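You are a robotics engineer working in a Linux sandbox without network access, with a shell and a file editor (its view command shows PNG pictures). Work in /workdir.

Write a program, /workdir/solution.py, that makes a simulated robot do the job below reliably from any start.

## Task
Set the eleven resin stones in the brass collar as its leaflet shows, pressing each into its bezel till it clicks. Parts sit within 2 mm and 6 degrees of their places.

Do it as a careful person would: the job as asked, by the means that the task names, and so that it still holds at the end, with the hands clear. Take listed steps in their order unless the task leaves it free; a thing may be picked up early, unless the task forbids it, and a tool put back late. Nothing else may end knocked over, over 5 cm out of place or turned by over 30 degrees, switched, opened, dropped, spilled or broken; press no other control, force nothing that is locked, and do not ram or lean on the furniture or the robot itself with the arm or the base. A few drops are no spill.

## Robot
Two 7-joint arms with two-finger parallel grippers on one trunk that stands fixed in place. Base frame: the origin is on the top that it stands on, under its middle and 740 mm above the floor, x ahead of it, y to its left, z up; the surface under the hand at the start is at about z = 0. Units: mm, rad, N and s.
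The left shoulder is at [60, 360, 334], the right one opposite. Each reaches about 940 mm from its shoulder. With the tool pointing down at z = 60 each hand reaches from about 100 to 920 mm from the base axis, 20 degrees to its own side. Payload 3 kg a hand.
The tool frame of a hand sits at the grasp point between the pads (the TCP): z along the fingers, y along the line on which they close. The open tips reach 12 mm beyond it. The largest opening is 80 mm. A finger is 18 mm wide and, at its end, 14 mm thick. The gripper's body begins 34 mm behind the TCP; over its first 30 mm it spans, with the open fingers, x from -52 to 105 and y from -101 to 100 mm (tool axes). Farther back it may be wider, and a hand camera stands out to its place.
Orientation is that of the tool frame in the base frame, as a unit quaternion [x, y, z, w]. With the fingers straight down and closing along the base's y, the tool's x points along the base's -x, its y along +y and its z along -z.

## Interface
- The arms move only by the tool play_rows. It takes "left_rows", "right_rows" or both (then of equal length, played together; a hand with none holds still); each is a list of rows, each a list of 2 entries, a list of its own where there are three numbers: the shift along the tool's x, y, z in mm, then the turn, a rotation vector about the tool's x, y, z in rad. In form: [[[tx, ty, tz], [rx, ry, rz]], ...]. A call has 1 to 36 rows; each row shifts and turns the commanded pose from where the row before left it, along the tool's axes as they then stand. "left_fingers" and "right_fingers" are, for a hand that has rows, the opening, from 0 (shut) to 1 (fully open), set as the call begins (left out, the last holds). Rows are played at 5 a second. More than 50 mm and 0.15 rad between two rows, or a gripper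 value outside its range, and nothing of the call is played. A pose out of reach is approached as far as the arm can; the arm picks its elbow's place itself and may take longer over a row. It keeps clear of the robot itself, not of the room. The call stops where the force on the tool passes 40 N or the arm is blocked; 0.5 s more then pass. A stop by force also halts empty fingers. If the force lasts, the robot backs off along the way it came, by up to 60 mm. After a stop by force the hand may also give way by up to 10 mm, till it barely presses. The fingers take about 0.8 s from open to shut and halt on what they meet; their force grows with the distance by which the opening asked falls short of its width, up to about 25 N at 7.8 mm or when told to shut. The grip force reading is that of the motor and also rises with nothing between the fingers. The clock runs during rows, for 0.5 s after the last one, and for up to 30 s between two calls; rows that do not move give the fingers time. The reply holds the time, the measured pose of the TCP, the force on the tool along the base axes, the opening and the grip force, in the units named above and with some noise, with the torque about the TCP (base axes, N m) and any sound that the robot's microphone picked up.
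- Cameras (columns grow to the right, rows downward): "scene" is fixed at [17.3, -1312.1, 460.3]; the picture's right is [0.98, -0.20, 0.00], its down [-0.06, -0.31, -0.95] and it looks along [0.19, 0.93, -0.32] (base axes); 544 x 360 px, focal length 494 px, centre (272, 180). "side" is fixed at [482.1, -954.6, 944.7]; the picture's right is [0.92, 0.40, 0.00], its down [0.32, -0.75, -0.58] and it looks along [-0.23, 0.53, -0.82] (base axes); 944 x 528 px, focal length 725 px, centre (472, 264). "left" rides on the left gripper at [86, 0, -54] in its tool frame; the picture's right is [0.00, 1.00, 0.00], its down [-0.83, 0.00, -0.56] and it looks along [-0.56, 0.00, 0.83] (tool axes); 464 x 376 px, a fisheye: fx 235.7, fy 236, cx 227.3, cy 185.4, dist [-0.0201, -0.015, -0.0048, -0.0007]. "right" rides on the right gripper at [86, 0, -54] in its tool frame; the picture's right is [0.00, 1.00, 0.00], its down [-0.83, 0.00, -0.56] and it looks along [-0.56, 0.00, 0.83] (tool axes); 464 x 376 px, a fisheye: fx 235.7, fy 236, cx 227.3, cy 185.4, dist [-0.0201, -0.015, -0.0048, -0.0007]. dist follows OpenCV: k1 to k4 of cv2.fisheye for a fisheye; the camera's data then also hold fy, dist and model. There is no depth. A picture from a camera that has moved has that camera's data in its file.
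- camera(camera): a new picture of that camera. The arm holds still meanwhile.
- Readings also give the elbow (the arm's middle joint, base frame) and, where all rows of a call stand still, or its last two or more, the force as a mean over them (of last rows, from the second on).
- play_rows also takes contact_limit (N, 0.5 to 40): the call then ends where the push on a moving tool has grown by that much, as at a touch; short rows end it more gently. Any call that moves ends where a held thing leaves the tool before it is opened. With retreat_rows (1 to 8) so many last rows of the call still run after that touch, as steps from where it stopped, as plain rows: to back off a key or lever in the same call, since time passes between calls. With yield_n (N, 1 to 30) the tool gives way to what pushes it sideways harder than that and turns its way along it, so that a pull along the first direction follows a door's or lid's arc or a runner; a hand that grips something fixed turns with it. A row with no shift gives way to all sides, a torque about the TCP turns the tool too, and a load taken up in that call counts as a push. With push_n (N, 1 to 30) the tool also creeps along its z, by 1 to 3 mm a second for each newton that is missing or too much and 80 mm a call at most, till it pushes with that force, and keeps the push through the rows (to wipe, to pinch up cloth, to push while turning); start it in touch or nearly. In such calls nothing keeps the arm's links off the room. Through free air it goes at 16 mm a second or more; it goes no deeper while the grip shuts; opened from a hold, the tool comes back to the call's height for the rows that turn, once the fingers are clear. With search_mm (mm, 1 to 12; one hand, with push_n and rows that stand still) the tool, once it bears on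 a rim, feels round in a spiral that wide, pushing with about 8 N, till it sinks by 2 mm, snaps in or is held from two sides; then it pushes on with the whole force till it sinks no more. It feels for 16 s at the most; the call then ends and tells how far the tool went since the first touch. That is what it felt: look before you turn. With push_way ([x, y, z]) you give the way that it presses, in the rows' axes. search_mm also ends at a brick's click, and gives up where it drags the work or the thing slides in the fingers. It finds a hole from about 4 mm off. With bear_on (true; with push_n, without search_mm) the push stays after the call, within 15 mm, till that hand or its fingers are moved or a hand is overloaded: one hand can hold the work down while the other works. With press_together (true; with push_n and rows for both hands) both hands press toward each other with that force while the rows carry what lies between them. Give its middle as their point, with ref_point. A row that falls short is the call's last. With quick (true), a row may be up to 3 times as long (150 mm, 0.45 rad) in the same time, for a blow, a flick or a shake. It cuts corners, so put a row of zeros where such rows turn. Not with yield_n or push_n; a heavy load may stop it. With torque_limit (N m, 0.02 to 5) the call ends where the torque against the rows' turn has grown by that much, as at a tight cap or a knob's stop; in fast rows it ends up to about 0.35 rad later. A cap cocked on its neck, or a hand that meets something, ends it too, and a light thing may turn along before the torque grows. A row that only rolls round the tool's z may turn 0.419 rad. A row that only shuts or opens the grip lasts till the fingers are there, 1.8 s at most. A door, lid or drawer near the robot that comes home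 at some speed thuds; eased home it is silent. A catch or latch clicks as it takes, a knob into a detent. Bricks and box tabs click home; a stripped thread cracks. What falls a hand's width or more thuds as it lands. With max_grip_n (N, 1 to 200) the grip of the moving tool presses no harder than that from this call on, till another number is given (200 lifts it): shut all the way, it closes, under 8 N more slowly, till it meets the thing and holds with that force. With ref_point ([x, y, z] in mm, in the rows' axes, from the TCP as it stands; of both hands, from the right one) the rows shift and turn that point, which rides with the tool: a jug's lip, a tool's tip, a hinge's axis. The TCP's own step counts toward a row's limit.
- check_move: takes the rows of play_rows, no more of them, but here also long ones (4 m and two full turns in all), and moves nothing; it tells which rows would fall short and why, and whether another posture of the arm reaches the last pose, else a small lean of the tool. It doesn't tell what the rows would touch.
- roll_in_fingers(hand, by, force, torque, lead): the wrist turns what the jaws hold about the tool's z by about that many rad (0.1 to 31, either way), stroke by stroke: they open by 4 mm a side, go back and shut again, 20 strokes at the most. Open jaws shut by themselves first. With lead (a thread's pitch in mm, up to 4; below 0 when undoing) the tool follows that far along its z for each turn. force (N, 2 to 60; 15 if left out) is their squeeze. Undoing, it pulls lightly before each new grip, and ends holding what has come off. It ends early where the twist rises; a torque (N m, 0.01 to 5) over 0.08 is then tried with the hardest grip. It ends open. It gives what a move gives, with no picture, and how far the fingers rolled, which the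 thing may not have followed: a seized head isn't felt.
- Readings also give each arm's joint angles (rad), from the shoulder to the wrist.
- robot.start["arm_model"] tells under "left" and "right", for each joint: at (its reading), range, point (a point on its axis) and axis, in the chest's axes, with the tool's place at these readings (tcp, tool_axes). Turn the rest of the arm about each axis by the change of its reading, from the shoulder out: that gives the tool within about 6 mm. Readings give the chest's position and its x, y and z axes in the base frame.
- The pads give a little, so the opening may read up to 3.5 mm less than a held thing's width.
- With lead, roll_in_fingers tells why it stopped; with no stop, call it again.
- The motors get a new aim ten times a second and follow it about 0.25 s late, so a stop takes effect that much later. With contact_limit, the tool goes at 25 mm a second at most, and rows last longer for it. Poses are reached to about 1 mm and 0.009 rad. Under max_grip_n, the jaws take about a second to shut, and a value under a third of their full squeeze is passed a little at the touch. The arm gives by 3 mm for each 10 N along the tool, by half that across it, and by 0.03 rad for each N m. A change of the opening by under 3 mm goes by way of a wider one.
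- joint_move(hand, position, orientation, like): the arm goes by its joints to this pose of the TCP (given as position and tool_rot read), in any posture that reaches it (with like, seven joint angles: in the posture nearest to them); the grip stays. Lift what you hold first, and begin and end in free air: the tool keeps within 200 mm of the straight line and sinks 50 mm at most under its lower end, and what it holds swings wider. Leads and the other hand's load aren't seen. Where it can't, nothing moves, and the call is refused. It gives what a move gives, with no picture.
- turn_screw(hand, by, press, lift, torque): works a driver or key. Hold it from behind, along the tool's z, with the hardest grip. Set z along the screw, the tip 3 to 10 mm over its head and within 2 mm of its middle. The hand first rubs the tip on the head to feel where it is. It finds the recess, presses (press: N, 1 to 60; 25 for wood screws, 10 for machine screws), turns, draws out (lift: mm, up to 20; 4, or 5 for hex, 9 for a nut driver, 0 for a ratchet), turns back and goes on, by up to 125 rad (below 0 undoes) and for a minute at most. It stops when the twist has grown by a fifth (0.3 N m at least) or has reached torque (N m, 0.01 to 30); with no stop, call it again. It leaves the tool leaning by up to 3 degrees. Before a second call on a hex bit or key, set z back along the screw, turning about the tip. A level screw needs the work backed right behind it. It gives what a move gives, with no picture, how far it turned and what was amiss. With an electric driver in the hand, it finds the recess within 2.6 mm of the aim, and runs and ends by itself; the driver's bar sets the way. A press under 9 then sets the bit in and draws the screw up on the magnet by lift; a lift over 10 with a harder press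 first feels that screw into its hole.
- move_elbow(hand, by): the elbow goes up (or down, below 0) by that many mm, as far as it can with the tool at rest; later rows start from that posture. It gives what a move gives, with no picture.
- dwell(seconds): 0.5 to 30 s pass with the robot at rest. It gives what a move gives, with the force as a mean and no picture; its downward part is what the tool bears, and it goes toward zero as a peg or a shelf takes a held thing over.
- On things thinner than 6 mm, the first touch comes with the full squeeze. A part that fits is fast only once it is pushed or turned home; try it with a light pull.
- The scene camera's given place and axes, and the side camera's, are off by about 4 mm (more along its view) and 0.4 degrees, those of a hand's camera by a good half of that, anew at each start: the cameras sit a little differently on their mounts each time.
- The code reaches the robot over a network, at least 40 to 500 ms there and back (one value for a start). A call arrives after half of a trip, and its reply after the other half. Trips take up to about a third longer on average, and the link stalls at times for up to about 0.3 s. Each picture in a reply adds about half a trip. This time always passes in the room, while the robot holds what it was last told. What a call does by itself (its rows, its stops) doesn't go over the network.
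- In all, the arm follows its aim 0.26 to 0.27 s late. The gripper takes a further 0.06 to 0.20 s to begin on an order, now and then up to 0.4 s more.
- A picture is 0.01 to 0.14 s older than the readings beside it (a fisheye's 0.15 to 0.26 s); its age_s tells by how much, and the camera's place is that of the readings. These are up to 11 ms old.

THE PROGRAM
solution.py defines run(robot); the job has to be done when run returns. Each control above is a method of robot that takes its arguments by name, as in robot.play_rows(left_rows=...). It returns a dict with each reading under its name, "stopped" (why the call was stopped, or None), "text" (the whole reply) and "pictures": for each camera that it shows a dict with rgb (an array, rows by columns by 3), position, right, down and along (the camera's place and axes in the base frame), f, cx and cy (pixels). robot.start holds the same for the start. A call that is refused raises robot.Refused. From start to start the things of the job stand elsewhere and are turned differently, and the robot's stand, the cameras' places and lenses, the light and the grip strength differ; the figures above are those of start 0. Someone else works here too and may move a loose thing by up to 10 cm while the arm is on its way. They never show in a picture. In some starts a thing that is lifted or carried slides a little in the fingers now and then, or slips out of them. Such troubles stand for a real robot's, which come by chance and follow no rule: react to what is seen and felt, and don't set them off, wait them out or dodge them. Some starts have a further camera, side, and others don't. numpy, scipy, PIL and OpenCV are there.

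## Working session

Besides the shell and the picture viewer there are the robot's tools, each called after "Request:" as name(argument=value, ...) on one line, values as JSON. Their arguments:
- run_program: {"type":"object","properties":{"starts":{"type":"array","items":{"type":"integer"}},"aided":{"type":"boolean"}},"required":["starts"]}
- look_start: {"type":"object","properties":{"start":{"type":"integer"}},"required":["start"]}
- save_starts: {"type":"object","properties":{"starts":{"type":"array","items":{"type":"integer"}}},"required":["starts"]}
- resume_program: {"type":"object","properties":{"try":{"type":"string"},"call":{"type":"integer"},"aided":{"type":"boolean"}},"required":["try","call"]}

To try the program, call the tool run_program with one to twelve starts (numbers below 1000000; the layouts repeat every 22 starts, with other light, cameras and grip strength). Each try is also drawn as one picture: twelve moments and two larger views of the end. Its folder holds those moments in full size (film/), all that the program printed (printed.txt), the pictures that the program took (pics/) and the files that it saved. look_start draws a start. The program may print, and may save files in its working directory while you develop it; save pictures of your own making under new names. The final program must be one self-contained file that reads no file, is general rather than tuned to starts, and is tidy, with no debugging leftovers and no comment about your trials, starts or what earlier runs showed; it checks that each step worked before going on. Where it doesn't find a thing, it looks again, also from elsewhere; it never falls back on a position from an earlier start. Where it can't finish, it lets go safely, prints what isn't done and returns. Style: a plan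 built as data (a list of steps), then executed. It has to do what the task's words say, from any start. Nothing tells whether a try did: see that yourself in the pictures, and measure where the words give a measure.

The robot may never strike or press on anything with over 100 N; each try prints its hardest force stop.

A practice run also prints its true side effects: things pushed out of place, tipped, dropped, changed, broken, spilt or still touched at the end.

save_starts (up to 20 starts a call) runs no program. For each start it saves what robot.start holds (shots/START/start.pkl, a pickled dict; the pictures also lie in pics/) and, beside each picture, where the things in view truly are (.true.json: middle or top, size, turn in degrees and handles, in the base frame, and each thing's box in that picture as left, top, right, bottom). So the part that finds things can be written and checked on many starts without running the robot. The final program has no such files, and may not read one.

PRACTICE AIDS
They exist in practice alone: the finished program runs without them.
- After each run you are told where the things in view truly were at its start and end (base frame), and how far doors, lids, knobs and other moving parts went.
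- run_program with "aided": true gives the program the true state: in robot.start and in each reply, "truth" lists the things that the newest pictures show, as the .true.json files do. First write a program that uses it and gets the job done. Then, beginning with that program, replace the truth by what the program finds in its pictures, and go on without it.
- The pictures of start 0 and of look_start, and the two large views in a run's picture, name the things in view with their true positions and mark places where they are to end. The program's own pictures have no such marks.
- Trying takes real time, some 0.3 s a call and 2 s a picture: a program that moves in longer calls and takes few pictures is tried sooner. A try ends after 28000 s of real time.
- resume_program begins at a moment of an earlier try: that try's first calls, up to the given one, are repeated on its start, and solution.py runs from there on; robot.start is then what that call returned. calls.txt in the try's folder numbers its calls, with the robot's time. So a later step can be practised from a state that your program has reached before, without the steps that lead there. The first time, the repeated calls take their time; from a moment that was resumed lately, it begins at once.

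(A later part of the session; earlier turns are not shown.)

```bash
cd /workdir && cat src/c_plan.py src/d_arm.py
```

```text
# Room for the hand --------------------------------------------------------------------------

SHOULDER = np.array([60.0, -360.0, 334.0])
MOST_TWIST = 108.0
LEAST_SPAN = 215.0                                  # shoulder to wrist with the elbow fully bent
COLUMNS = (((66.0, -354.0), 99.0), ((0.0, 0.0), 80.0))      # keep-outs: arm's foot, camera pole
FINGER_LEEWAY = 8.0                                 # the fingers may come this much closer to them
MARGINS = (4, 2, 1, 0)
CARRY_HEIGHT = 50.0                                 # of the fingertips on their way


def bearing_of(point):
    return np.degrees(np.arctan2(point[..., 1] - SHOULDER[1], point[..., 0] - SHOULDER[0]))


def twist_of(pose):
    """The tool's yaw against the direction in which the arm points."""
    return wrap(pose[..., 3] - bearing_of(pose))


def line(start, end, step):
    """Poses from start to end, at most step apart, turning the way that the wrist allows."""
    change = end - start
    change[3] = bearing_of(end) + twist_of(end) - bearing_of(start) - twist_of(start)
    count = int(max(length(change[:3]) / step, np.abs(change[3:]).sum() / 8)) + 1
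    return start + np.linspace(0, 1, count + 1)[:, None] * change


def chain(poses, step):
    return np.vstack([poses[0]] + [line(a, b, step)[1:] for a, b in zip(poses, poses[1:])])


def carried(points, poses):
    """Points of the tool's frame in the base frame, for each of the poses."""
    return points @ axes_of(poses).transpose(0, 2, 1) + poses[:, None, :3]


def wrist_spans(poses):
    """Distances from the shoulder to the wrist joint, with the elbow up."""
    along = axes_of(poses)[:, :, 2]
    flange = poses[:, :3] - 207 * along - SHOULDER
    wrist = flange - 88 * heading(bearing_of(poses))
    for _ in range(4):
        span, way = length(wrist)[:, None], unit(wrist)
        bend = np.arccos(np.clip((span ** 2 + 393 ** 2 - 327 ** 2) / (2 * 393 * span), -1, 1)) + 0.21
        forearm = way * np.cos(bend) - unit(UP - way * way[:, 2:]) * np.sin(bend)
        wrist = flange - 88 * unit(forearm - along * (forearm * along).sum(axis=1)[:, None])
    return length(wrist)


def leeway(poses, opening):
    """How far each pose is from the limits of the robot itself."""
    tips = [(x, side * (opening / 2 + FINGER), TIP) for x in (-PAD, PAD) for side in (-1, 1)]
    rooms = [wrist_spans(poses) - LEAST_SPAN, MOST_TWIST - np.abs(twist_of(poses))]
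    for own, extra in ((np.array(tips), FINGER_LEEWAY), (BODY_EDGES, 0.0)):
        points = carried(own, poses)[..., :2]
        rooms += [length(points - centre).min(axis=1) - radius + extra for centre, radius in COLUMNS]
    return np.min(rooms, axis=0)


class Terrain:
    """A height map, in the collar's frame, of all that the hand has to keep clear of."""
    CORNER, SIZE = np.array([-330, -520]), (760, 1040)

    def __init__(self, collar, stones):
        self.collar, self.stones = collar, stones
        x, y = np.ogrid[tuple(slice(c, c + n) for c, n in zip(self.CORNER, self.SIZE))]
        heights = np.zeros(self.SIZE)
        heights[(np.abs(x - 133) < 14) & (np.abs(y) < 148)] = 7             # the board's brackets
        heights[on_board(x, y)] = BOARD_TOP
        heights[in_ellipse(x, y, INNER_EDGE, 9) & ~in_ellipse(x, y, INNER_EDGE)] = PLATE_TOP
        heights[on_plate(x, y)] = RIM_TOP
        for pin_x, pin_y in PINS:
            heights[np.hypot(x - pin_x, np.abs(y) - pin_y) < 2.6] = PIN_TOP
        heights = np.maximum(heights, CLUTTER_TOP * (np.abs(y) > BENCH_HALF_WIDTH))
        heights = np.maximum(heights, np.minimum((x - LEAFLET_FOOT) * LEAFLET_SLOPE, LEAFLET_TOP))
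        heights = heights.astype(np.float32)
        for stone in stones:
            for scale, z in stone.cut.layers()[1:]:
                layer = collar.to_own(scale * stone.cut.outline() @ spin(stone.yaw).T + stone.foot)
                cells = np.round(layer[:, 1::-1] - self.CORNER[::-1]).astype(np.int32)
                cv2.fillConvexPoly(heights, cells, float(layer[0, 2] + min(z + 1.5, stone.cut.height)))
        self.grown = {m: cv2.dilate(heights, cv2.getStructuringElement(cv2.MORPH_ELLIPSE, (2 * m + 1,) * 2))
                      for m in (*MARGINS, 7)}

    def gap(self, points, margin):
        """Least height of the points over the map, with everything on it widened by margin."""
        own = self.collar.to_own(points)
        cells = np.clip(np.round(own[..., :2] - self.CORNER).astype(int), 0, np.subtract(self.SIZE, 1))
        return (own[..., 2] - self.grown[margin][cells[..., 0], cells[..., 1]]).min(axis=-1)

    def admitted(self, poses, opening, margin, load=None, least_leeway=None):
        """At which of the poses there is room for the hand and its load (in the tool's frame)."""
        good = leeway(poses, opening) > (margin if least_leeway is None else least_leeway)
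        parts = [(np.vstack(fingers(opening)), margin, 0.3),
                 (BODY_POINTS, 7 if margin > 2 else 4, 1.5 + margin / 2)]
        for own, widening, least in parts + ([] if load is None else [(load, margin // 2, -0.6)]):
            chosen = np.flatnonzero(good)
            for first in range(0, len(chosen), 500):
                batch = chosen[first:first + 500]
                good[batch] = self.gap(carried(own, poses[batch]), widening) > least
        return good

    def admits(self, poses, *args, **options):
        return self.admitted(np.atleast_2d(poses), *args, **options).all()

    def routes(self, start, end, opening, load):
        """Ways between two poses above the work, the shortest first."""
        def exits(pose):
            steps = ((0, 0), (0, 25), (35, 10), (-50, 20), (80, 30), (-100, 40))
            return [moved(pose, out * heading(bearing_of(pose)) + up * UP) for out, up in steps]

        def roomy(a, b, margin):
            return self.admits(line(a, b, 8)[1:], opening, margin, load, least_leeway=2 * margin - 4)

        firsts = [pose for k, pose in enumerate(exits(start)) if k == 0 or roomy(start, pose, 0)]
        lasts = [pose for k, pose in enumerate(exits(end)) if k == 0 or roomy(end, pose, 0)]
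        hubs = [[]] + [[np.r_[SHOULDER[:2] + 275 * heading(b)[:2], 95, b, 30, 0]] for b in (-30, 0, 30, 60)]
        ways = [[a, *hub, b] for a in firsts for hub in hubs for b in lasts]
        for way in sorted(ways, key=lambda w: length(np.diff([start, *w, end], axis=0)[:, :3]).sum()):
            if all(roomy(a, b, 4) for a, b in zip(way, way[1:])):
                yield [*way, end]


# Ways to meet a stone -----------------------------------------------------------------------

def slant(pose, lean):
    """The shift that lifts the hand by 1 mm, along its own axis (lean 1) or upright (lean 0)."""
    along = axes_of(pose)[:, 2]
    return UP + lean * along * [1, 1, 0] / along[2]


class Approach:
    def raised(self, stone, rise):
        pose = self.pose(stone)
        return pose + np.multiply.outer(rise, np.r_[slant(pose, self.lean), 0, 0, 0])

    def descent(self, stone, collar):
        """Poses from the height at which the hand travels down to the stone."""
        top = max(collar.origin[2] + CARRY_HEIGHT - stone.foot[2] - self.height, 20)
        return self.raised(stone, np.array([top] + [r for r in (31, 22, 15, 9, 4, self.lowest) if r < top]))


@dataclass(frozen=True)
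class Grip(Approach):
    turn: float             # the tool's yaw against the stone's
    pitch: float
    lean: float = 1.0
    play: float = 4.0       # between each open finger and the stone
    height: float = 3.8     # of the pads' lower corner over the stone's foot
    lowest: float = 0.0     # the hand may stay this far above its pose
    least_margin = 2

    def opening(self, stone):
        return stone.cut.width(self.turn) + 2 * self.play

    def pose(self, stone):
        """The pads' lower corners go just behind the middle of the stone's side."""
        yaw, sense = stone.yaw + self.turn, -1 if self.pitch < 0 else 1
        lead = sense * min(PAD, 1.1 / np.tan(np.radians(abs(self.pitch) + 0.1)))
        corner = stone.foot + self.height * UP + lead * heading(yaw)
        return placing([-sense * PAD, 0, TIP], corner, (yaw, self.pitch, 0))

    def work(self, stone):
        return [self.pose(stone)]

    def load(self, stone):
        """The stone's corners in the tool's frame, once it is held."""
        pose = self.pose(stone)
        return (stone.corners() - pose[:3]) @ axes_of(pose)

    def fits(self, stone, terrain, margin):
        """Whether there is room on the whole way down, with open fingers and with the stone."""
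        poses, opening = self.descent(stone, terrain.collar), self.opening(stone)
        shut = opening - 2 * self.play
        return (terrain.admits(poses, opening, margin) and terrain.admits(poses[-1], shut, margin)
                and terrain.admits(poses[:-1], shut, margin, self.load(stone)))


@dataclass(frozen=True, eq=False)
class Drag(Approach):
    """The corner of one open finger bears on the stone's top and slides it over the mat."""
    offset: np.ndarray      # the tool's pose, its position taken from the stone's foot
    shift: np.ndarray
    height: float
    lean: float
    lowest = 0.0
    least_margin = 1

    def opening(self, stone):
        return FULL_OPENING

    def pose(self, stone):
        return moved(self.offset, stone.foot)

    def work(self, stone):
        return [self.pose(stone), moved(self.pose(stone), self.shift)]

    def fits(self, stone, terrain, margin):
        poses = self.descent(stone, terrain.collar)
        poses = np.vstack([line(pose, moved(pose, self.shift), 6) for pose in poses])
        return terrain.admits(poses, FULL_OPENING, margin, least_leeway=-4)


def square_turns(cut):
    """The tool's yaws against a stone at which the pads lie flat on its sides."""
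    if cut.period is None:
        return np.arange(-180.0, 180.0, 10.0)
    return wrap(np.arange(0, 360, cut.period) + (90 if cut.sides else 0))


def ranked(grips, stone, terrain, margins):
    """The grips that fit, the handiest and roomiest first."""
    poses = np.array([grip.raised(stone, grip.lowest) for grip in grips])
    hopeful = terrain.admitted(poses, min(grip.opening(stone) for grip in grips), min(margins))
    options = [(abs(grip.pitch - 25) / 5 + (twist / 45) ** 2 + 1 - grip.lean + 10 / (margin + 1), k, margin)
               for k, (grip, twist) in enumerate(zip(grips, twist_of(poses))) if hopeful[k]
               for margin in margins]
    for _, k, margin in sorted(options):
        if hopeful[k] and grips[k].fits(stone, terrain, margin):
            hopeful[k] = False
            yield grips[k]


def setting_grip(target, terrain, pitch):
    """The best way to bring a stone, held at that pitch, down into its bezel, or None."""
    grips = [Grip(turn, pitch, lean=0.0, play=1.5, lowest=1.5) for turn in square_turns(target.cut)]
    return next(ranked(grips, target, terrain, MARGINS), None)


def direct_grips(stone, target, terrain, margins=(4, 2)):
    """Grips from which the stone can go straight into its bezel."""
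    grips = [Grip(turn, pitch, lean) for turn in square_turns(stone.cut)
             for pitch in (25, 30, 35) for lean in (1.0, 0.0)]
    settable = cache(lambda pitch: setting_grip(target, terrain, pitch))
    if not on_plate(*terrain.collar.to_own(stone.foot)[:2]):
        yield from (grip for grip in ranked(grips, stone, terrain, margins) if settable(grip.pitch))


def rough_grips(stone, terrain, margins=(4, 2)):
    """Any grips that get the stone off an awkward place."""
    turns = np.arange(-180.0, 180.0, 90.0) if stone.cut.period == 180 else square_turns(stone.cut)
    grips = [Grip(turn, pitch, lean, play=3.0, height=3.0) for turn in turns
             for pitch in (0, 10, 20, 25, 30, 35, 40, 44) for lean in (1.0, 0.0)]
    return ranked(grips, stone, terrain, margins)


def open_spots(collar):
    """Places on the mat beside the board, where the hand has room to turn any way."""
    return collar.to_base([(x, side * y, 0) for x in range(-20, 81, 20) for y in range(165, 270, 20)
                           for side in (-1, 1)])


def resting_places(stone, grip, terrain):
    """Where, and how turned, a stone held by that grip can be put down and be handy."""
    def awkwardness(spot):
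        crowding = sum(max(0, 70 - length(spot - other.foot)) for other in terrain.stones)
        return length(spot - stone.foot) / 10 + crowding

    for spot in sorted(open_spots(terrain.collar), key=awkwardness):
        for twist in sorted(range(-80, 81, 20), key=abs):
            placed = Stone(stone.cut, spot, bearing_of(spot) + twist - grip.turn)
            if grip.fits(placed, terrain, 4):
                yield placed


def drags(stone, terrain):
    """Drags that end where the stone can be gripped, then those that bring it nearer to that."""
    outward = heading(bearing_of(stone.foot))
    angles = np.array(list(itertools.product(
        np.arange(-100, 101, 5) + bearing_of(stone.foot), np.arange(10, 58, 2.5), range(-15, 16, 3))))
    poses, costs = [], []
    for side, off_top in itertools.product((-1, 1), (0.0, 0.25 * stone.cut.b)):
        top = stone.foot + stone.cut.height * UP + off_top * outward
        trials = placing([-PAD, side * (FULL_OPENING / 2 + FINGER), TIP], top, angles)
        trials = trials[terrain.admitted(trials, FULL_OPENING, 2, least_leeway=-3)]
        poses.append(trials)
        costs.append(off_top + np.abs(trials[:, 5]) / 8 + np.abs(trials[:, 4] - 30) / 20)
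    poses, costs = np.vstack(poses), np.concatenate(costs)
    if not len(poses):
        return
    costs -= np.minimum(leeway(poses, FULL_OPENING), 8)
    poses = poses[np.argsort(costs)][::1 + len(poses) // 250]
    slides = []
    for way in heading(np.arange(0, 360, 15)):
        left = poses
        for distance in range(8, 161, 8):
            shift = distance * way
            left = left[terrain.admitted(moved(left, shift), FULL_OPENING, 2, least_leeway=-3)]
            if not len(left) or terrain.gap(stone.corners() + shift, 4 if distance > 8 else 0) < -0.6:
                break
            if distance % 16 == 0:
                slides.append((shift, left))

    def ways(shift, left):
        options = (Drag(moved(pose, -stone.foot), shift, stone.cut.height, lean)
                   for pose in left[:12] for lean in (1.0, 0.0))
        return itertools.islice((drag for drag in options if drag.fits(stone, terrain, 2)), 3)

    def remoteness(slide):
        return length(open_spots(terrain.collar) - stone.foot - slide[0]).min()

    for shift, left in sorted(slides, key=lambda slide: length(slide[0])):
        if any(rough_grips(replace(stone, foot=stone.foot + shift), terrain, (4,))):
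            yield from ways(shift, left)
    for slide in sorted(slides, key=remoteness):
        yield from ways(*slide)


def viewpoints(point, terrain):
    """Poses that give a close look at a point."""
    for distance, pitch, twist in itertools.product((55, 85, 120, 170), (25, 35, 45), (0, -30, 30, -70, 70)):
        pose = placing([0, 0, distance], point + 19 * UP, (bearing_of(point) + twist, pitch, 0))
        if terrain.admits(pose, FULL_OPENING, 4, least_leeway=10):
            yield pose


# The arm ------------------------------------------------------------------------------------

REST = [[0.0, 0.0, 0.0], [0.0, 0.0, 0.0]]
MOST_ROWS = 36


def rows_along(poses):
    back = axes_of(poses[:-1]).transpose(0, 2, 1)
    shifts = back @ np.diff(poses[:, :3], axis=0)[..., None]
    turns = Rotation.from_matrix(back @ axes_of(poses[1:])).as_rotvec()
    return np.stack([shifts[..., 0], turns], axis=1).tolist()


class Arm:
    """The right arm. Every move is reckoned from the pose that was last measured."""

    def __init__(self, robot):
        self.robot, self.reading = robot, dict(robot.start)
        self.mount = np.zeros(6)
        self.clicks = 0

    @property
    def pose(self):
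        return pose_of(self.reading["right_position"], self.reading["right_tool_rot"])

    @property
    def gap(self):
        return self.reading["right_finger_gap"]

    def note(self, reply):
        """Keep a reply's readings; returns why the call was stopped, if it was."""
        self.reading.update(reply)
        self.clicks += "snap" in str(reply.get("heard"))
        return reply.get("stopped")

    def play(self, rows, opening=None, **options):
        if opening is not None:
            options["right_fingers"] = float(np.clip(opening / FULL_OPENING, 0, 1))
        for first in range(0, len(rows), MOST_ROWS):
            stop = self.note(self.robot.play_rows(right_rows=rows[first:first + MOST_ROWS], **options))
            if stop:
                return stop
        return None

    def reaches(self, *poses):
        rows = rows_along(chain([self.pose, *poses], 45))
        coarse = rows if len(rows) <= MOST_ROWS else rows_along(np.array([self.pose, *poses]))
        return "fall short" not in self.robot.check_move(right_rows=coarse)["text"]

    def go(self, *poses, step=35.0, opening=None):
        """Move through free air."""
        stop = self.play(rows_along(chain([self.pose, *poses], step)) + [REST], opening)
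        miss = length(self.pose[:3] - poses[-1][:3])
        if stop or miss > 10:
            raise Setback(f"the arm stopped {miss:.0f} mm short ({stop})")

    def go_by_joints(self, pose, like):
        orientation = Rotation.from_matrix(axes_of(pose)).as_quat().tolist()
        self.note(self.robot.joint_move(hand="right", position=pose[:3].tolist(), orientation=orientation, like=like))

    def settle(self, pose, tolerance=0.8):
        """Work off the small error that friction leaves."""
        for _ in range(4):
            miss = pose - self.pose
            if np.abs(miss[:3]).max() < tolerance and np.abs(wrap(miss[3:])).max() < 2 * tolerance:
                return
            self.go(pose)

    def feel(self, pose, limit=4.0, step=0.8):
        """Creep towards a pose; True if the hand touched something on the way."""
        return bool(self.play(rows_along(line(self.pose, pose, step)) + [REST], contact_limit=limit))

    def pushing(self, force):
        """Options that make a call push straight down."""
        return {"push_n": force, "push_way": (-UP @ axes_of(self.pose)).tolist()}

    def slide(self, shift, force):
        """Move sideways while bearing down."""
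        self.play([REST] * 3, **self.pushing(force))
        stop = self.play(rows_along(line(self.pose, moved(self.pose, shift), 3)), **self.pushing(force))
        if stop:
            raise Setback(f"the hand was held up ({stop})")

    def twist(self, angle, force):
        """Turn about the upright while bearing down."""
        turning = line(self.pose, self.pose + [0, 0, 0, angle, 0, 0], 1)
        self.play(rows_along(turning) + [REST] * 5, **self.pushing(force))

    def set_fingers(self, opening):
        self.play([REST] * 4, opening)

    def shot(self):
        self.play([REST])
        picture = self.robot.camera(camera="right")["pictures"]["right"]
        return Shot(picture, self.pose, self.gap, self.mount)

    def park_left(self, *points):
        pose = pose_of(self.reading["left_position"], self.reading["left_tool_rot"])
        for point in points:
            count = int(length(point - pose[:3]) / 40) + 1
            shift = (point - pose[:3]) @ axes_of(pose) / count
            self.note(self.robot.play_rows(left_rows=[[shift.tolist(), REST[1]]] * count))
            pose[:3] = point
```

```bash
cd /workdir && cat src/e_job.py src/z_dev.py
```

```text
# The job ------------------------------------------------------------------------------------

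HIGH_VIEWS = [np.array([385.0, y, 300.0, 0.0, 25.0, 0.0]) for y in (-300, -450, -130, 20)]
UPRIGHT_ARM = [0.2, -0.3, 0.0, 2.4, 0.0, 1.4, 0.2]     # joint angles with the elbow on top
ABOVE_BEZEL = 7.0       # of a stone's foot over its seat, for the last look
IN_BEZEL = 2.2          # a foot nearer to the seat than this has passed the rim


@dataclass(frozen=True)
class Load:
    """A stone in the fingers."""
    cut: Cut
    grip: Grip
    foot: np.ndarray    # in the tool's frame
    turn: float         # the tool's yaw against the stone's

    def at(self, pose):
        return Stone(self.cut, pose[:3] + axes_of(pose) @ self.foot, pose[3] - self.turn)

    def pose_for(self, foot, yaw):
        return placing(self.foot, foot, (yaw + self.turn, self.grip.pitch, 0))


class Job:
    def __init__(self, robot):
        self.arm = Arm(robot)
        self.board = None   # the collar as first measured; it has some play between the pins
        self.collar = None
        self.loose = []     # stones that lie about
        self.done = []      # bezels that hold their stone
        self.load = None

    # Knowing where things are

    def terrain(self, without=None, filled=None):
        stones = [stone for stone in self.loose if stone is not without]
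        return Terrain(self.board, stones + [self.collar.seated(b) for b in filled or self.done])

    def observe(self):
        """Take a picture, bring the list of loose stones up to date, and return those seen."""
        shot = self.arm.shot()
        taken = [self.collar.seated(bezel) for bezel in self.done]
        taken += [self.load.at(self.arm.pose)] if self.load else []
        seen = [stone for stone in find_stones(shot, self.board) if not stone.among(taken, 12)]
        sure = [stone for stone in seen if shot.faces(stone)]
        kept = [stone for stone in self.loose if not shot.faces(stone) and not stone.among(sure, 16)]
        self.loose = sure + kept + [s for s in seen if not shot.faces(s) and not s.among(kept, 16)]
        dbg("saw", [f"{s.cut.name[:2]}{s.foot[:2]}{s.yaw:.0f}/{s.match:.2f}" for s in sure], "of", len(self.loose))  #DBG
        return seen

    def look_again(self, stone):
        near = [other for other in self.observe() if other.among([stone], 130)]
        if not near:
            raise Setback(f"the {stone.cut.name} stone is not where it was")
        found = min(near, key=lambda other: length(other.foot - stone.foot))
        period = stone.cut.period
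        found.yaw = stone.yaw + (wrap(found.yaw - stone.yaw, period) if period else 0)
        self.loose = [found] + [other for other in self.loose if not other.among([found], 15)]
        dbg_stone("look", found)  #DBG
        return found

    def look_closely(self, stone):
        if not any(self.travel(pose) for pose in itertools.islice(viewpoints(stone.foot, self.terrain()), 6)):
            raise Setback(f"there is no close view of the {stone.cut.name} stone")
        return self.look_again(stone)

    def view(self, x, y, height, yaw=0.0):
        """Bring the camera over a point of the collar's frame."""
        lens = self.board.to_base([x, y, height])
        return self.travel(placing(LENS, lens, (self.board.yaw + yaw, 25, 0)))

    def wanted(self, cut):
        return sum(bezel.cut is cut and bezel not in self.done for bezel in BEZELS)

    def candidates(self, cut):
        """The loose stones of that cut, no more than are wanted, the surest first."""
        stones = sorted((stone for stone in self.loose if stone.cut is cut), key=lambda stone: -stone.match)
        return stones[:self.wanted(cut)]

    def nearest(self, cut, point):
        if not self.candidates(cut):
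            raise Setback(f"no {cut.name} stone is in sight")
        return min(self.candidates(cut), key=lambda stone: length(stone.foot - point))

    # Getting about

    def travel(self, end, opening=None, then=()):
        """Go to a pose above the work, if there is a way there and on to further poses."""
        corners = (self.load.at(end).corners() - end[:3]) @ axes_of(end) if self.load else None
        routes = self.terrain().routes(self.arm.pose, end, max(self.arm.gap, opening or 0), corners)
        for route in itertools.islice(routes, 3):
            if self.arm.reaches(*route, *then):
                self.arm.go(*route, opening=opening)
                return True
        return False

    def approach(self, stone, options):
        """Hover over a stone by one of the options, till a last picture agrees with the plan.

        Returns the option, or None if none will do, and the stone as last seen.
        """
        for _ in range(4):
            for way in itertools.islice(options(stone), 15):
                if self.travel(way.descent(stone, self.board)[0], way.opening(stone), way.work(stone)):
                    break
            else:
                return None, stone
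            planned, stone = stone, self.look_again(stone)
            if length(stone.foot - planned.foot) < 4 and way.fits(stone, self.terrain(stone), way.least_margin):
                dbg("WAY", way)  #DBG
                return way, stone
        raise Setback(f"no two pictures of the {stone.cut.name} stone agree")

    def rise(self, lean=0.0):
        """Lift the fingertips to the height at which the hand travels."""
        pose = self.arm.pose
        lowest = carried(np.vstack(fingers(self.arm.gap)), pose[None])[..., 2].min()
        height = self.board.origin[2] + CARRY_HEIGHT - lowest
        if height > 3:
            self.arm.go(moved(pose, height * slant(pose, lean)), step=12)

    # Handling a stone

    def pick(self, stone, grip):
        arm, pose = self.arm, grip.pose(stone)
        arm.go(grip.raised(stone, 14))
        arm.settle(grip.raised(stone, 14), 1.0)
        if arm.feel(moved(pose, 0.5 * UP), limit=5, step=2.0) and arm.pose[2] > pose[2] + 2:
            raise Setback(f"the fingers met something beside the {stone.cut.name} stone")
        arm.settle(pose, 1.0)
        arm.set_fingers(0)
        self.loose.remove(stone)
        if not -5 < arm.gap - stone.cut.width(grip.turn) < 2.5:
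            raise Setback(f"the fingers shut to {arm.gap:.0f} mm on the {stone.cut.name} stone")
        foot = (stone.foot - arm.pose[:3]) @ axes_of(arm.pose) * [1, 0, 1]
        turn = grip.turn + (0 if stone.cut.sides else wrap(arm.pose[3] - pose[3]))
        self.load = Load(stone.cut, grip, foot, turn)
        self.rise(grip.lean)
        self.check_load()

    def check_load(self):
        if self.arm.gap < 8:
            raise Setback(f"the {self.load.cut.name} stone slipped out of the fingers")

    def let_go(self, play, lean=0.0):
        self.arm.set_fingers(max(self.arm.gap, self.load.cut.width(self.load.turn)) + 2 * play)
        self.load = None
        self.rise(lean)

    def put_down(self, suits=lambda place: True):
        """Lay the stone in the fingers on a free place of the mat, and return that place."""
        arm, load = self.arm, self.load
        places = resting_places(load.at(arm.pose), load.grip, self.terrain())
        for place in itertools.islice(filter(suits, places), 12):
            if self.travel(load.grip.descent(place, self.board)[0], then=load.grip.work(place)):
                self.observe()
                if load.grip.fits(place, self.terrain(), 2):
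                    break
        else:
            raise Setback(f"there is no place for the {load.cut.name} stone")
        self.check_load()
        arm.go(load.grip.raised(place, 10), step=15)
        arm.feel(load.pose_for(place.foot - 1.5 * UP, place.yaw), limit=3, step=1.0)
        self.let_go(load.grip.play, load.grip.lean)
        return place

    def drag(self, stone, drag):
        """Slide a stone over the mat, and return the place where it should end."""
        arm, pose = self.arm, drag.pose(stone)
        arm.go(drag.raised(stone, 9), moved(pose, 3.5 * UP), step=12)
        arm.settle(moved(pose, 3.5 * UP))
        if not arm.feel(moved(pose, -3 * UP), limit=2, step=0.5):
            raise Setback(f"the fingertip missed the {stone.cut.name} stone")
        arm.slide(drag.shift, force=3.0)
        self.rise(drag.lean)
        return replace(stone, foot=stone.foot + drag.shift)

    def grips_for(self, stone, bezel, margins=(4, 2)):
        """The grips that lead into that bezel, once the earlier ones are filled."""
        terrain = self.terrain(stone, filled=BEZELS[:BEZELS.index(bezel)])
        return direct_grips(stone, self.collar.seated(bezel), terrain, margins)

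    def shift(self, stone, bezel):
        """Carry a stone to a handier place or, where no grip reaches it, drag it."""
        grip, stone = self.approach(stone, lambda stone: rough_grips(stone, self.terrain(stone)))
        if grip:
            self.pick(stone, grip)
            return self.look_again(self.put_down(lambda place: any(self.grips_for(place, bezel, (4,)))))
        drag, stone = self.approach(stone, lambda stone: drags(stone, self.terrain(stone)))
        if not drag:
            raise Setback(f"the {stone.cut.name} stone lies out of the hand's reach")
        return self.look_again(self.drag(stone, drag))

    def make_handy(self, stone, bezel):
        if not any(self.grips_for(stone, bezel, (4,))):
            stone = self.look_closely(stone)
        for _ in range(6):
            if any(self.grips_for(stone, bezel)):
                return stone
            stone = self.shift(stone, bezel)
        raise Setback(f"the {stone.cut.name} stone does not come within reach")

    def take(self, bezel):
        """Pick up a stone for that bezel."""
        stone = self.nearest(bezel.cut, self.collar.seated(bezel).foot)
        for _ in range(3):
            grip, stone = self.approach(self.make_handy(stone, bezel), lambda stone: self.grips_for(stone, bezel))
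            if grip:
                return self.pick(stone, grip)
            stone = self.shift(stone, bezel)
        raise Setback(f"there is no grip on the {bezel} stone")

    def over(self, bezel, height, turn=0.0):
        """The pose that holds the stone that far above its seat."""
        target = self.collar.seated(bezel)
        return self.load.pose_for(target.foot + height * UP, target.yaw + turn)

    def line_up(self, bezel):
        """Hold the stone just over its bezel, and measure both in the same picture."""
        arm, load = self.arm, self.load
        arm.go(self.over(bezel, ABOVE_BEZEL + 1), step=10)
        self.check_load()
        shot = arm.shot()
        collar, _, agreeing = fit_collar([shot], self.collar, (4, 2, 2))
        dbg("collar", collar.origin, collar.yaw, agreeing)  #DBG
        if agreeing > 40:
            self.collar = collar
        expected = load.at(arm.pose)
        seen = fit_stone(shot, expected, (6, 4, 2, 2), slide=heading(arm.pose[3]))
        dbg("held", (seen.foot - expected.foot) @ spin(arm.pose[3]), seen.match)  #DBG
        dbg_stone("expected", expected); dbg_stone("seen", seen)  #DBG
        if seen.match < 0.3:
            raise Setback(f"the {load.cut.name} stone sits askew in the fingers")
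        self.load = replace(load, foot=(seen.foot - arm.pose[:3]) @ axes_of(arm.pose))

    def insert(self, bezel):
        """Lower the stone into its bezel and push; True once it has clicked."""
        arm, clicks = self.arm, self.arm.clicks

        def height():
            return arm.pose[2] - self.over(bezel, 0)[2]

        arm.settle(self.over(bezel, 5), 0.55)
        arm.feel(self.over(bezel, -1.5), limit=4, step=0.6)
        dbg("touch", (arm.pose - self.over(bezel, 0))[:3], arm.clicks - clicks)  #DBG
        for radius in (2.5, 4):
            if arm.clicks == clicks and height() > IN_BEZEL:
                arm.play([REST] * 3, search_mm=radius, **arm.pushing(14))
                dbg("searched", (arm.pose - self.over(bezel, 0))[:3], arm.clicks - clicks)  #DBG
        self.check_load()
        if arm.clicks == clicks and height() > IN_BEZEL + 0.7:
            raise Setback(f"the {bezel} stone does not go into its bezel")
        for turn in (0, 4, -8, 12, -16) if bezel.cut.period else (0,):
            if arm.clicks == clicks:
                arm.twist(turn, force=12.0)
                dbg("twisted", turn, (arm.pose - self.over(bezel, 0))[:4], arm.clicks - clicks)  #DBG
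        if arm.clicks == clicks and bezel.cut.period:
            arm.twist(8, force=3.0)
        return arm.clicks > clicks

    def press(self, bezel):
        """Press the stone with the shut fingertips; True if it clicked."""
        arm, clicks = self.arm, self.arm.clicks
        top = self.collar.seated(bezel).foot + bezel.cut.height * UP
        above, below = (placing([-PAD, 0, TIP], top + rise * UP, (*arm.pose[3:5], 0)) for rise in (7, -5))
        arm.set_fingers(0)
        arm.go(above, step=10)
        arm.settle(above)
        arm.feel(below, limit=18, step=0.5)
        dbg("pressed", arm.pose[2] - below[2] - 5, arm.clicks - clicks)  #DBG
        self.rise()
        return arm.clicks > clicks

    # The steps of the plan

    def make_room(self):
        x, y, _ = self.arm.reading["left_position"]
        self.arm.park_left(np.array([x, y + 30, 400.0]), np.array([570.0, 260.0, 420.0]))
        self.arm.go_by_joints(HIGH_VIEWS[0], UPRIGHT_ARM)

    def find_collar(self):
        for pose in HIGH_VIEWS:
            self.arm.go(pose, opening=FULL_OPENING)
            shot = self.arm.shot()
            rough = spot_collar(shot)
            if rough:
                collar, _, agreeing = fit_collar([shot], rough, (4, 3, 2))
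                if agreeing > 40:
                    self.board = self.collar = collar
                    return
        raise Setback("the collar is not in sight")

    def feel_board(self):
        """Touch the board inside the collar to learn its height."""
        arm, spot = self.arm, self.board.to_base(NECK)
        hover, above, below = (placing([-PAD, 0, TIP], spot + rise * UP, (self.board.yaw, 25, 0))
                               for rise in (40, 6, -6))
        if not self.travel(hover, opening=0):
            raise Setback("the board is out of reach")
        arm.go(above, step=12)
        touched = arm.feel(below, limit=2.5, step=0.6)
        offset = arm.pose[2] - below[2] - 6
        dbg("board", offset)  #DBG
        self.rise()
        if not touched or abs(offset) > 4.5:
            raise Setback("the board is not at the height expected")
        self.board = self.collar = replace(self.board, origin=self.board.origin + offset * UP)

    def calibrate(self):
        """Measure the collar and the camera's mount together, from several sides."""
        self.arm.set_fingers(FULL_OPENING)
        views = ((9, -45, 175, 60), (-11, 0, 175, 0), (9, 45, 175, -60), (10, 170, 290, 0), (10, -170, 290, 0))
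        shots = [self.arm.shot() for view in views if self.view(*view)]
        if len(shots) < 3:
            raise Setback("there are too few views of the collar")
        collar, mount, agreeing = fit_collar(shots, self.collar, (7, 5, 3, 2), self.arm.mount)
        dbg("calibrated", collar.origin, collar.yaw, agreeing); dbg("mount", *mount)  #DBG
        if agreeing < 60:
            raise Setback("the pictures of the collar do not agree")
        self.board, self.collar, self.arm.mount = collar, collar, mount

    def survey(self):
        """Look over the bench until all the stones that are still to be set are known."""
        def missing():
            return [cut.name for cut in CUTS if len(self.candidates(cut)) < self.wanted(cut)]

        views = [(10, -170, 290), (0, 0, 290), (10, 170, 290)]
        further = [(x, y, 230) for x in (70, -50) for y in (260, 130, 0, -130, -260)]
        for view in views + further:
            if (view in views or missing()) and self.view(*view):
                self.observe()
        if missing():
            raise Setback("stones not in sight: " + ", ".join(missing()))

    def lay_out(self, cut):
        bezel = [bezel for bezel in BEZELS if bezel.cut is cut][-1]
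        for known in self.candidates(cut):
            self.make_handy(self.nearest(cut, known.foot), bezel)

    def set_stone(self, bezel):
        self.take(bezel)
        target, load = self.collar.seated(bezel), self.load
        setting = setting_grip(target, self.terrain(), load.grip.pitch)
        if setting:
            self.load = replace(load, turn=load.turn - load.grip.turn + setting.turn)
        if not setting or not self.travel(setting.descent(target, self.board)[0]):
            raise Setback(f"there is no way to the {bezel} bezel")
        self.line_up(bezel)
        clicked = self.insert(bezel)
        self.let_go(setting.play)
        if not clicked and not self.press(bezel):
            raise Setback(f"the {bezel} stone did not click")
        self.done.append(bezel)
        dbg("SET", bezel)  #DBG

    def inspect(self):
        """Check in a picture that every bezel holds its stone."""
        if not self.view(10, 0, 190):
            raise Setback("there is no view of the collar")
        shot = self.arm.shot()
        self.collar = fit_collar([shot], self.collar, (3, 2))[0]
        for bezel in BEZELS:
            target = self.collar.seated(bezel)
            seen = fit_stone(shot, target)
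            dbg("inspect", bezel, seen.foot - target.foot, seen.yaw - target.yaw, seen.match)  #DBG
            if seen.match < 0.3 or length(seen.foot - target.foot) > 3:
                raise Setback(f"the {bezel} stone does not show in its bezel")

    def withdraw(self):
        if not self.travel(HIGH_VIEWS[0]):
            self.arm.go(moved(self.arm.pose, 60 * UP))

    # After a setback

    def empty_hand(self):
        if self.load and self.arm.gap < 8:
            self.load = None
        if not self.load:
            self.arm.set_fingers(self.arm.gap + 4)
        self.rise()
        if self.load:
            self.put_down()

    def recover(self):
        if self.board:
            self.empty_hand()
            if self.loose:
                self.survey()


@dataclass(frozen=True)
class Step:
    name: str
    action: object
    arguments: tuple = ()
    attempts: int = 4
    needed: bool = True


PLAN = [
    Step("make room for the right arm", Job.make_room),
    Step("find the collar", Job.find_collar),
    Step("feel the board", Job.feel_board, needed=False),
    Step("measure the collar", Job.calibrate),
    Step("find the stones", Job.survey, attempts=2, needed=False),
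    *[Step(f"lay out the {cut.name} stones", Job.lay_out, (cut,), needed=False) for cut in CUTS],
    *[Step(f"set the {bezel} stone", Job.set_stone, (bezel,), attempts=7) for bezel in BEZELS],
    Step("check the collar", Job.inspect, attempts=2),
]


def succeeds(job, name, action, *arguments):
    try:
        action(job, *arguments)
        return True
    except (Setback, job.arm.robot.Refused) as setback:
        print(f"{name}: {setback}")
        dbg("SETBACK", setback)  #DBG
        return False


def carry_out(job, step):
    for _ in range(step.attempts):
        dbg("=====", step.name, _)  #DBG
        if succeeds(job, step.name, step.action, *step.arguments):
            return True
        any(succeeds(job, "recover", Job.recover) or not job.load for _ in range(3))
    return not step.needed


def run(robot):
    job = Job(robot)
    left = list(itertools.dropwhile(lambda step: carry_out(job, step), PLAN))
    if job.board:
        succeeds(job, "withdraw", Job.withdraw)
    print("Not done: " + "; ".join(step.name for step in left) if left else "All eleven stones are set.")


# ---- development harness
import pickle as _pickle, re as _re, time as _time, traceback as _tb
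_LOG = []; _PICS = []; _TRUTH = {}
np.set_printoptions(suppress=True, linewidth=200, precision=1)
def dbg(*a):
    _LOG.append(" ".join(f"{x:.2f}" if isinstance(x, float) else str(x) for x in a))
def dbg_stone(tag, s):
    T = [t for t in _TRUTH.get("now") or [] if t["name"].endswith("stone") and s.cut.name in t["name"]]
    if T:
        t = min(T, key=lambda t: length(np.array(t["centre"]) - s.foot))
        dy = wrap(s.yaw - t["yaw"] - (90 if s.cut.name in ("teal", "purple", "green") else 0), s.cut.period) if s.cut.period else 0.0
        dbg(tag, s.cut.name, s.foot, "minus truth", s.foot - t["centre"] + [0, 0, 6], float(dy), s.match)
    else: dbg(tag, s.cut.name, s.foot, float(s.yaw), s.match)
class _Proxy:
    def __init__(s, robot):
        s.r = robot; s.start = robot.start; s.Refused = robot.Refused; s.n = 0; s.last = dict(robot.start)
    def __getattr__(s, name):
        def call(**kw):
            s.n += 1
            try: r = getattr(s.r, name)(**kw)
            except s.r.Refused as e:
                _LOG.append(f"  #{s.n} {name} REFUSED {e}"); raise
            k = {a.replace("right_", ""): (len(v) if a.endswith("rows") else round(v, 2) if isinstance(v, float) else v) for a, v in kw.items() if a not in ("push_way", "position", "orientation", "like", "hand")}
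            t = " ".join(f"{a}={v}" for a, v in k.items())
            if name == "camera":
                p = dict(r["pictures"][kw["camera"]]); p.update(tcp=s.last["right_position"], quat=s.last["right_tool_rot"], gap=s.last["right_finger_gap"], truth=r.get("truth"), call=s.n)
                _PICS.append(p); _LOG.append(f"  #{s.n} picture {len(_PICS) - 1}"); _TRUTH["now"] = r.get("truth")
            elif name == "check_move":
                if "fall short" in r["text"]: _LOG.append(f"  #{s.n} check {r['text'][:200]}")
            else:
                s.last.update(r)
                extra = [l[:130] for l in r["text"].split("\n") if not _re.match(r"(left_|right_|chest|clock|right joints|left joints|stops so far|hardest press)", l)]
                _LOG.append(f"  #{s.n} {t} t{r['clock']:.0f} {pose_of(r['right_position'], r['right_tool_rot'])} F{np.array(r.get('right_mean force', r['right_wrist_force']))} g{r['right_finger_gap']} q3 {r['right_joint angles'][2]:.1f} {' | '.join(extra)}")
            return r
        return call
_run = run
def run(robot):
    t0 = _time.time()
    try: _run(_Proxy(robot))
    except Exception:
        _LOG.append(_tb.format_exc()); print(_tb.format_exc()[-600:])
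    finally:
        _LOG.append(f"real time {_time.time() - t0:.0f}")
        open("log.txt", "w").write("\n".join(_LOG) + "\n"); _pickle.dump(_PICS, open("pics.pkl", "wb"))
```

```bash
cd /workdir && cat sm.py dv.py ed.py build.sh; ls runs; ls runs/016_start37 | head -20; python3 sm.py 016
```

```text
import sys,glob,re
for d in sorted(sum((glob.glob('runs/'+a+'_*') for a in sys.argv[1:]),[])):
    try: L=open(d+'/log.txt').read().split('\n')
    except OSError: print(d,'no log'); continue
    c=lambda p:sum(l.startswith(p) for l in L)
    print(d[5:],'set',c('SET '),'search',c('searched'),'twist',c('twisted'),'press',c('pressed'),'drag',c('WAY Drag'),'grips',c('WAY Grip'),'refused',sum(' check ' in l for l in L),'maxq3',max(abs(float(x)) for x in re.findall(r'q3 (\S+)','\n'.join(L))),L[-2])
    step=''
    for i,l in enumerate(L):
        if l.startswith('====='): step=l[6:]
        if l.startswith('SETBACK') or l.startswith('Traceback'): print('    line',i+1,step,'::',l[8:200])
import pickle,glob,time,sys,collections,re
exec(open('src/a_parts.py').read()+open('src/b_vision.py').read())
from montage import montage
np.set_printoptions(suppress=True,linewidth=200,precision=2)
def load(d):
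    pics=pickle.load(open(d+'/pics.pkl','rb')); log=open(d+'/log.txt').read()
    return pics,log
def nums(s): return [float(x) for x in re.findall(r'-?\d+\.?\d*',s)]
def mount_of(log):
    m=re.search(r'^mount (.*)',log,re.M)
    return np.array(nums(m.group(1))) if m else np.zeros(6)
def shot(p,m=np.zeros(6)): return Shot(p,pose_of(p['tcp'],p['quat']),p['gap'],m)
def held_pics(log):
    L=log.split('\n'); return [int(L[i-1].split()[-1]) for i,l in enumerate(L) if l.startswith('collar ')]
def crop(img,c,r=45,k=4):
    x,y=int(c[0]),int(c[1]); P=cv2.copyMakeBorder(img,r,r,r,r,0)[y:y+2*r,x:x+2*r]
    return cv2.resize(P.clip(0,255).astype(np.uint8)[...,::-1],None,fx=k,fy=k,interpolation=cv2.INTER_CUBIC)
def sub(f,a,b):
    f='/workdir/src/'+f; s=open(f).read(); assert s.count(a)==1,(f,s.count(a),a); open(f,'w').write(s.replace(a,b))
def between(f,a,b,new):
    f='/workdir/src/'+f; s=open(f).read(); i=s.index(a); j=s.index(b,i) if b else len(s); open(f,'w').write(s[:i]+new+s[j:])
#!/bin/bash
cd /workdir
if [ "$1" = final ]; then cat src/[a-e]_*.py | grep -v '#DBG' > solution.py; else cat src/[a-e]_*.py src/z_dev.py > solution.py; fi
python -c "import solution" && wc -l solution.py
003_start1
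004_start1
005_start1
006_start1
007_start1
008_start1
009_start1
010_start1
011_start100
011_start101
011_start102
011_start103
011_start104
011_start105
011_start106
011_start107
011_start113
011_start114
011_start116
011_start118
012_start28
013_start33
014_start33
015_start33
016_start25
016_start28
016_start30
016_start34
016_start37
016_start41
calls.txt
film
film.png
log.txt
pics
pics.pkl
printed.txt
solution.py
016_start25 set 3 search 0 twist 1 press 0 drag 4 grips 10 refused 0 maxq3 0.5 real time 747
    line 234 lay out the blue stones 0 :: the arm stopped 25 mm short (stopped in row 11 (right hand): the held thing left the tool; the commanded pose is now the measured one)
    line 297 set the middle teal stone 0 :: the teal stone sits askew in the fingers
    line 423 set the left purple stone 0 :: the purple stone sits askew in the fingers
    line 433 set the left purple stone 0 :: stones not in sight: purple
    line 435 set the left purple stone 1 :: the purple stone lies out of the hand's reach
    line 437 set the left purple stone 1 :: stones not in sight: purple
    line 439 set the left purple stone 2 :: the purple stone lies out of the hand's reach
    line 441 set the left purple stone 2 :: stones not in sight: purple
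    line 443 set the left purple stone 3 :: the purple stone lies out of the hand's reach
    line 445 set the left purple stone 3 :: stones not in sight: purple
    line 447 set the left purple stone 4 :: the purple stone lies out of the hand's reach
    line 449 set the left purple stone 4 :: stones not in sight: purple
    line 451 set the left purple stone 5 :: the purple stone lies out of the hand's reach
    line 453 set the left purple stone 5 :: stones not in sight: purple
    line 455 set the left purple stone 6 :: the purple stone lies out of the hand's reach
    line 457 set the left purple stone 6 :: stones not in sight: purple
016_start28 set 1 search 0 twist 0 press 0 drag 2 grips 3 refused 0 maxq3 0.5 real time 389
    line 53 lay out the orange stones 0 :: the orange stone is not where it was
    line 72 lay out the orange stones 1 :: the orange stone is not where it was
    line 91 lay out the orange stones 2 :: the orange stone is not where it was
    line 110 lay out the orange stones 3 :: the orange stone is not where it was
    line 177 lay out the blue stones 0 :: the hand was held up (stopped in row 9 (right hand): the force on the tool passed its limit at 40 N (the readings are from after the stop); the commanded pose is now the measured one)
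    line 276 set the left orange stone 0 :: the orange stone is not where it was
    line 295 set the left orange stone 1 :: the orange stone is not where it was
    line 314 set the left orange stone 2 :: the orange stone is not where it was
    line 333 set the left orange stone 3 :: the orange stone is not where it was
    line 352 set the left orange stone 4 :: the orange stone is not where it was
    line 372 set the left orange stone 5 :: the orange stone is not where it was
    line 391 set the left orange stone 6 :: the orange stone is not where it was
016_start30 set 10 search 2 twist 2 press 0 drag 5 grips 13 refused 0 maxq3 0.5 real time 543
    line 529 set the right green stone 0 :: the green stone sits askew in the fingers
    line 540 set the right green stone 1 :: no green stone is in sight
    line 543 set the right green stone 2 :: no green stone is in sight
    line 546 set the right green stone 3 :: no green stone is in sight
    line 549 set the right green stone 4 :: no green stone is in sight
    line 552 set the right green stone 5 :: no green stone is in sight
    line 555 set the right green stone 6 :: no green stone is in sight
016_start34 set 0 search 0 twist 0 press 0 drag 5 grips 0 refused 0 maxq3 1.8 real time 529
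    line 83 lay out the orange stones 0 :: the fingertip missed the orange stone
    line 143 lay out the orange stones 1 :: the fingertip missed the orange stone
    line 147 lay out the orange stones 2 :: there is no close view of the orange stone
    line 150 lay out the orange stones 3 :: there is no close view of the orange stone
    line 154 lay out the red stones 0 :: there is no close view of the red stone
    line 157 lay out the red stones 1 :: there is no close view of the red stone
    line 160 lay out the red stones 2 :: there is no close view of the red stone
    line 163 lay out the red stones 3 :: there is no close view of the red stone
    line 168 set the middle teal stone 0 :: the teal stone lies out of the hand's reach
    line 171 set the middle teal stone 1 :: the teal stone lies out of the hand's reach
    line 174 set the middle teal stone 2 :: the teal stone lies out of the hand's reach
    line 177 set the middle teal stone 3 :: the teal stone lies out of the hand's reach
    line 180 set the middle teal stone 4 :: the teal stone lies out of the hand's reach
    line 183 set the middle teal stone 5 :: the teal stone lies out of the hand's reach
    line 186 set the middle teal stone 6 :: the teal stone lies out of the hand's reach
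016_start37 set 11 search 2 twist 1 press 0 drag 3 grips 13 refused 1 maxq3 0.7 real time 436
016_start41 set 11 search 1 twist 2 press 0 drag 3 grips 18 refused 1 maxq3 0.6 real time 539
    line 210 lay out the green stones 0 :: the green stone slipped out of the fingers
    line 302 set the right orange stone 0 :: the arm stopped 13 mm short (stopped in row 1 (right hand): the held thing left the tool; the commanded pose is now the measured one)
```

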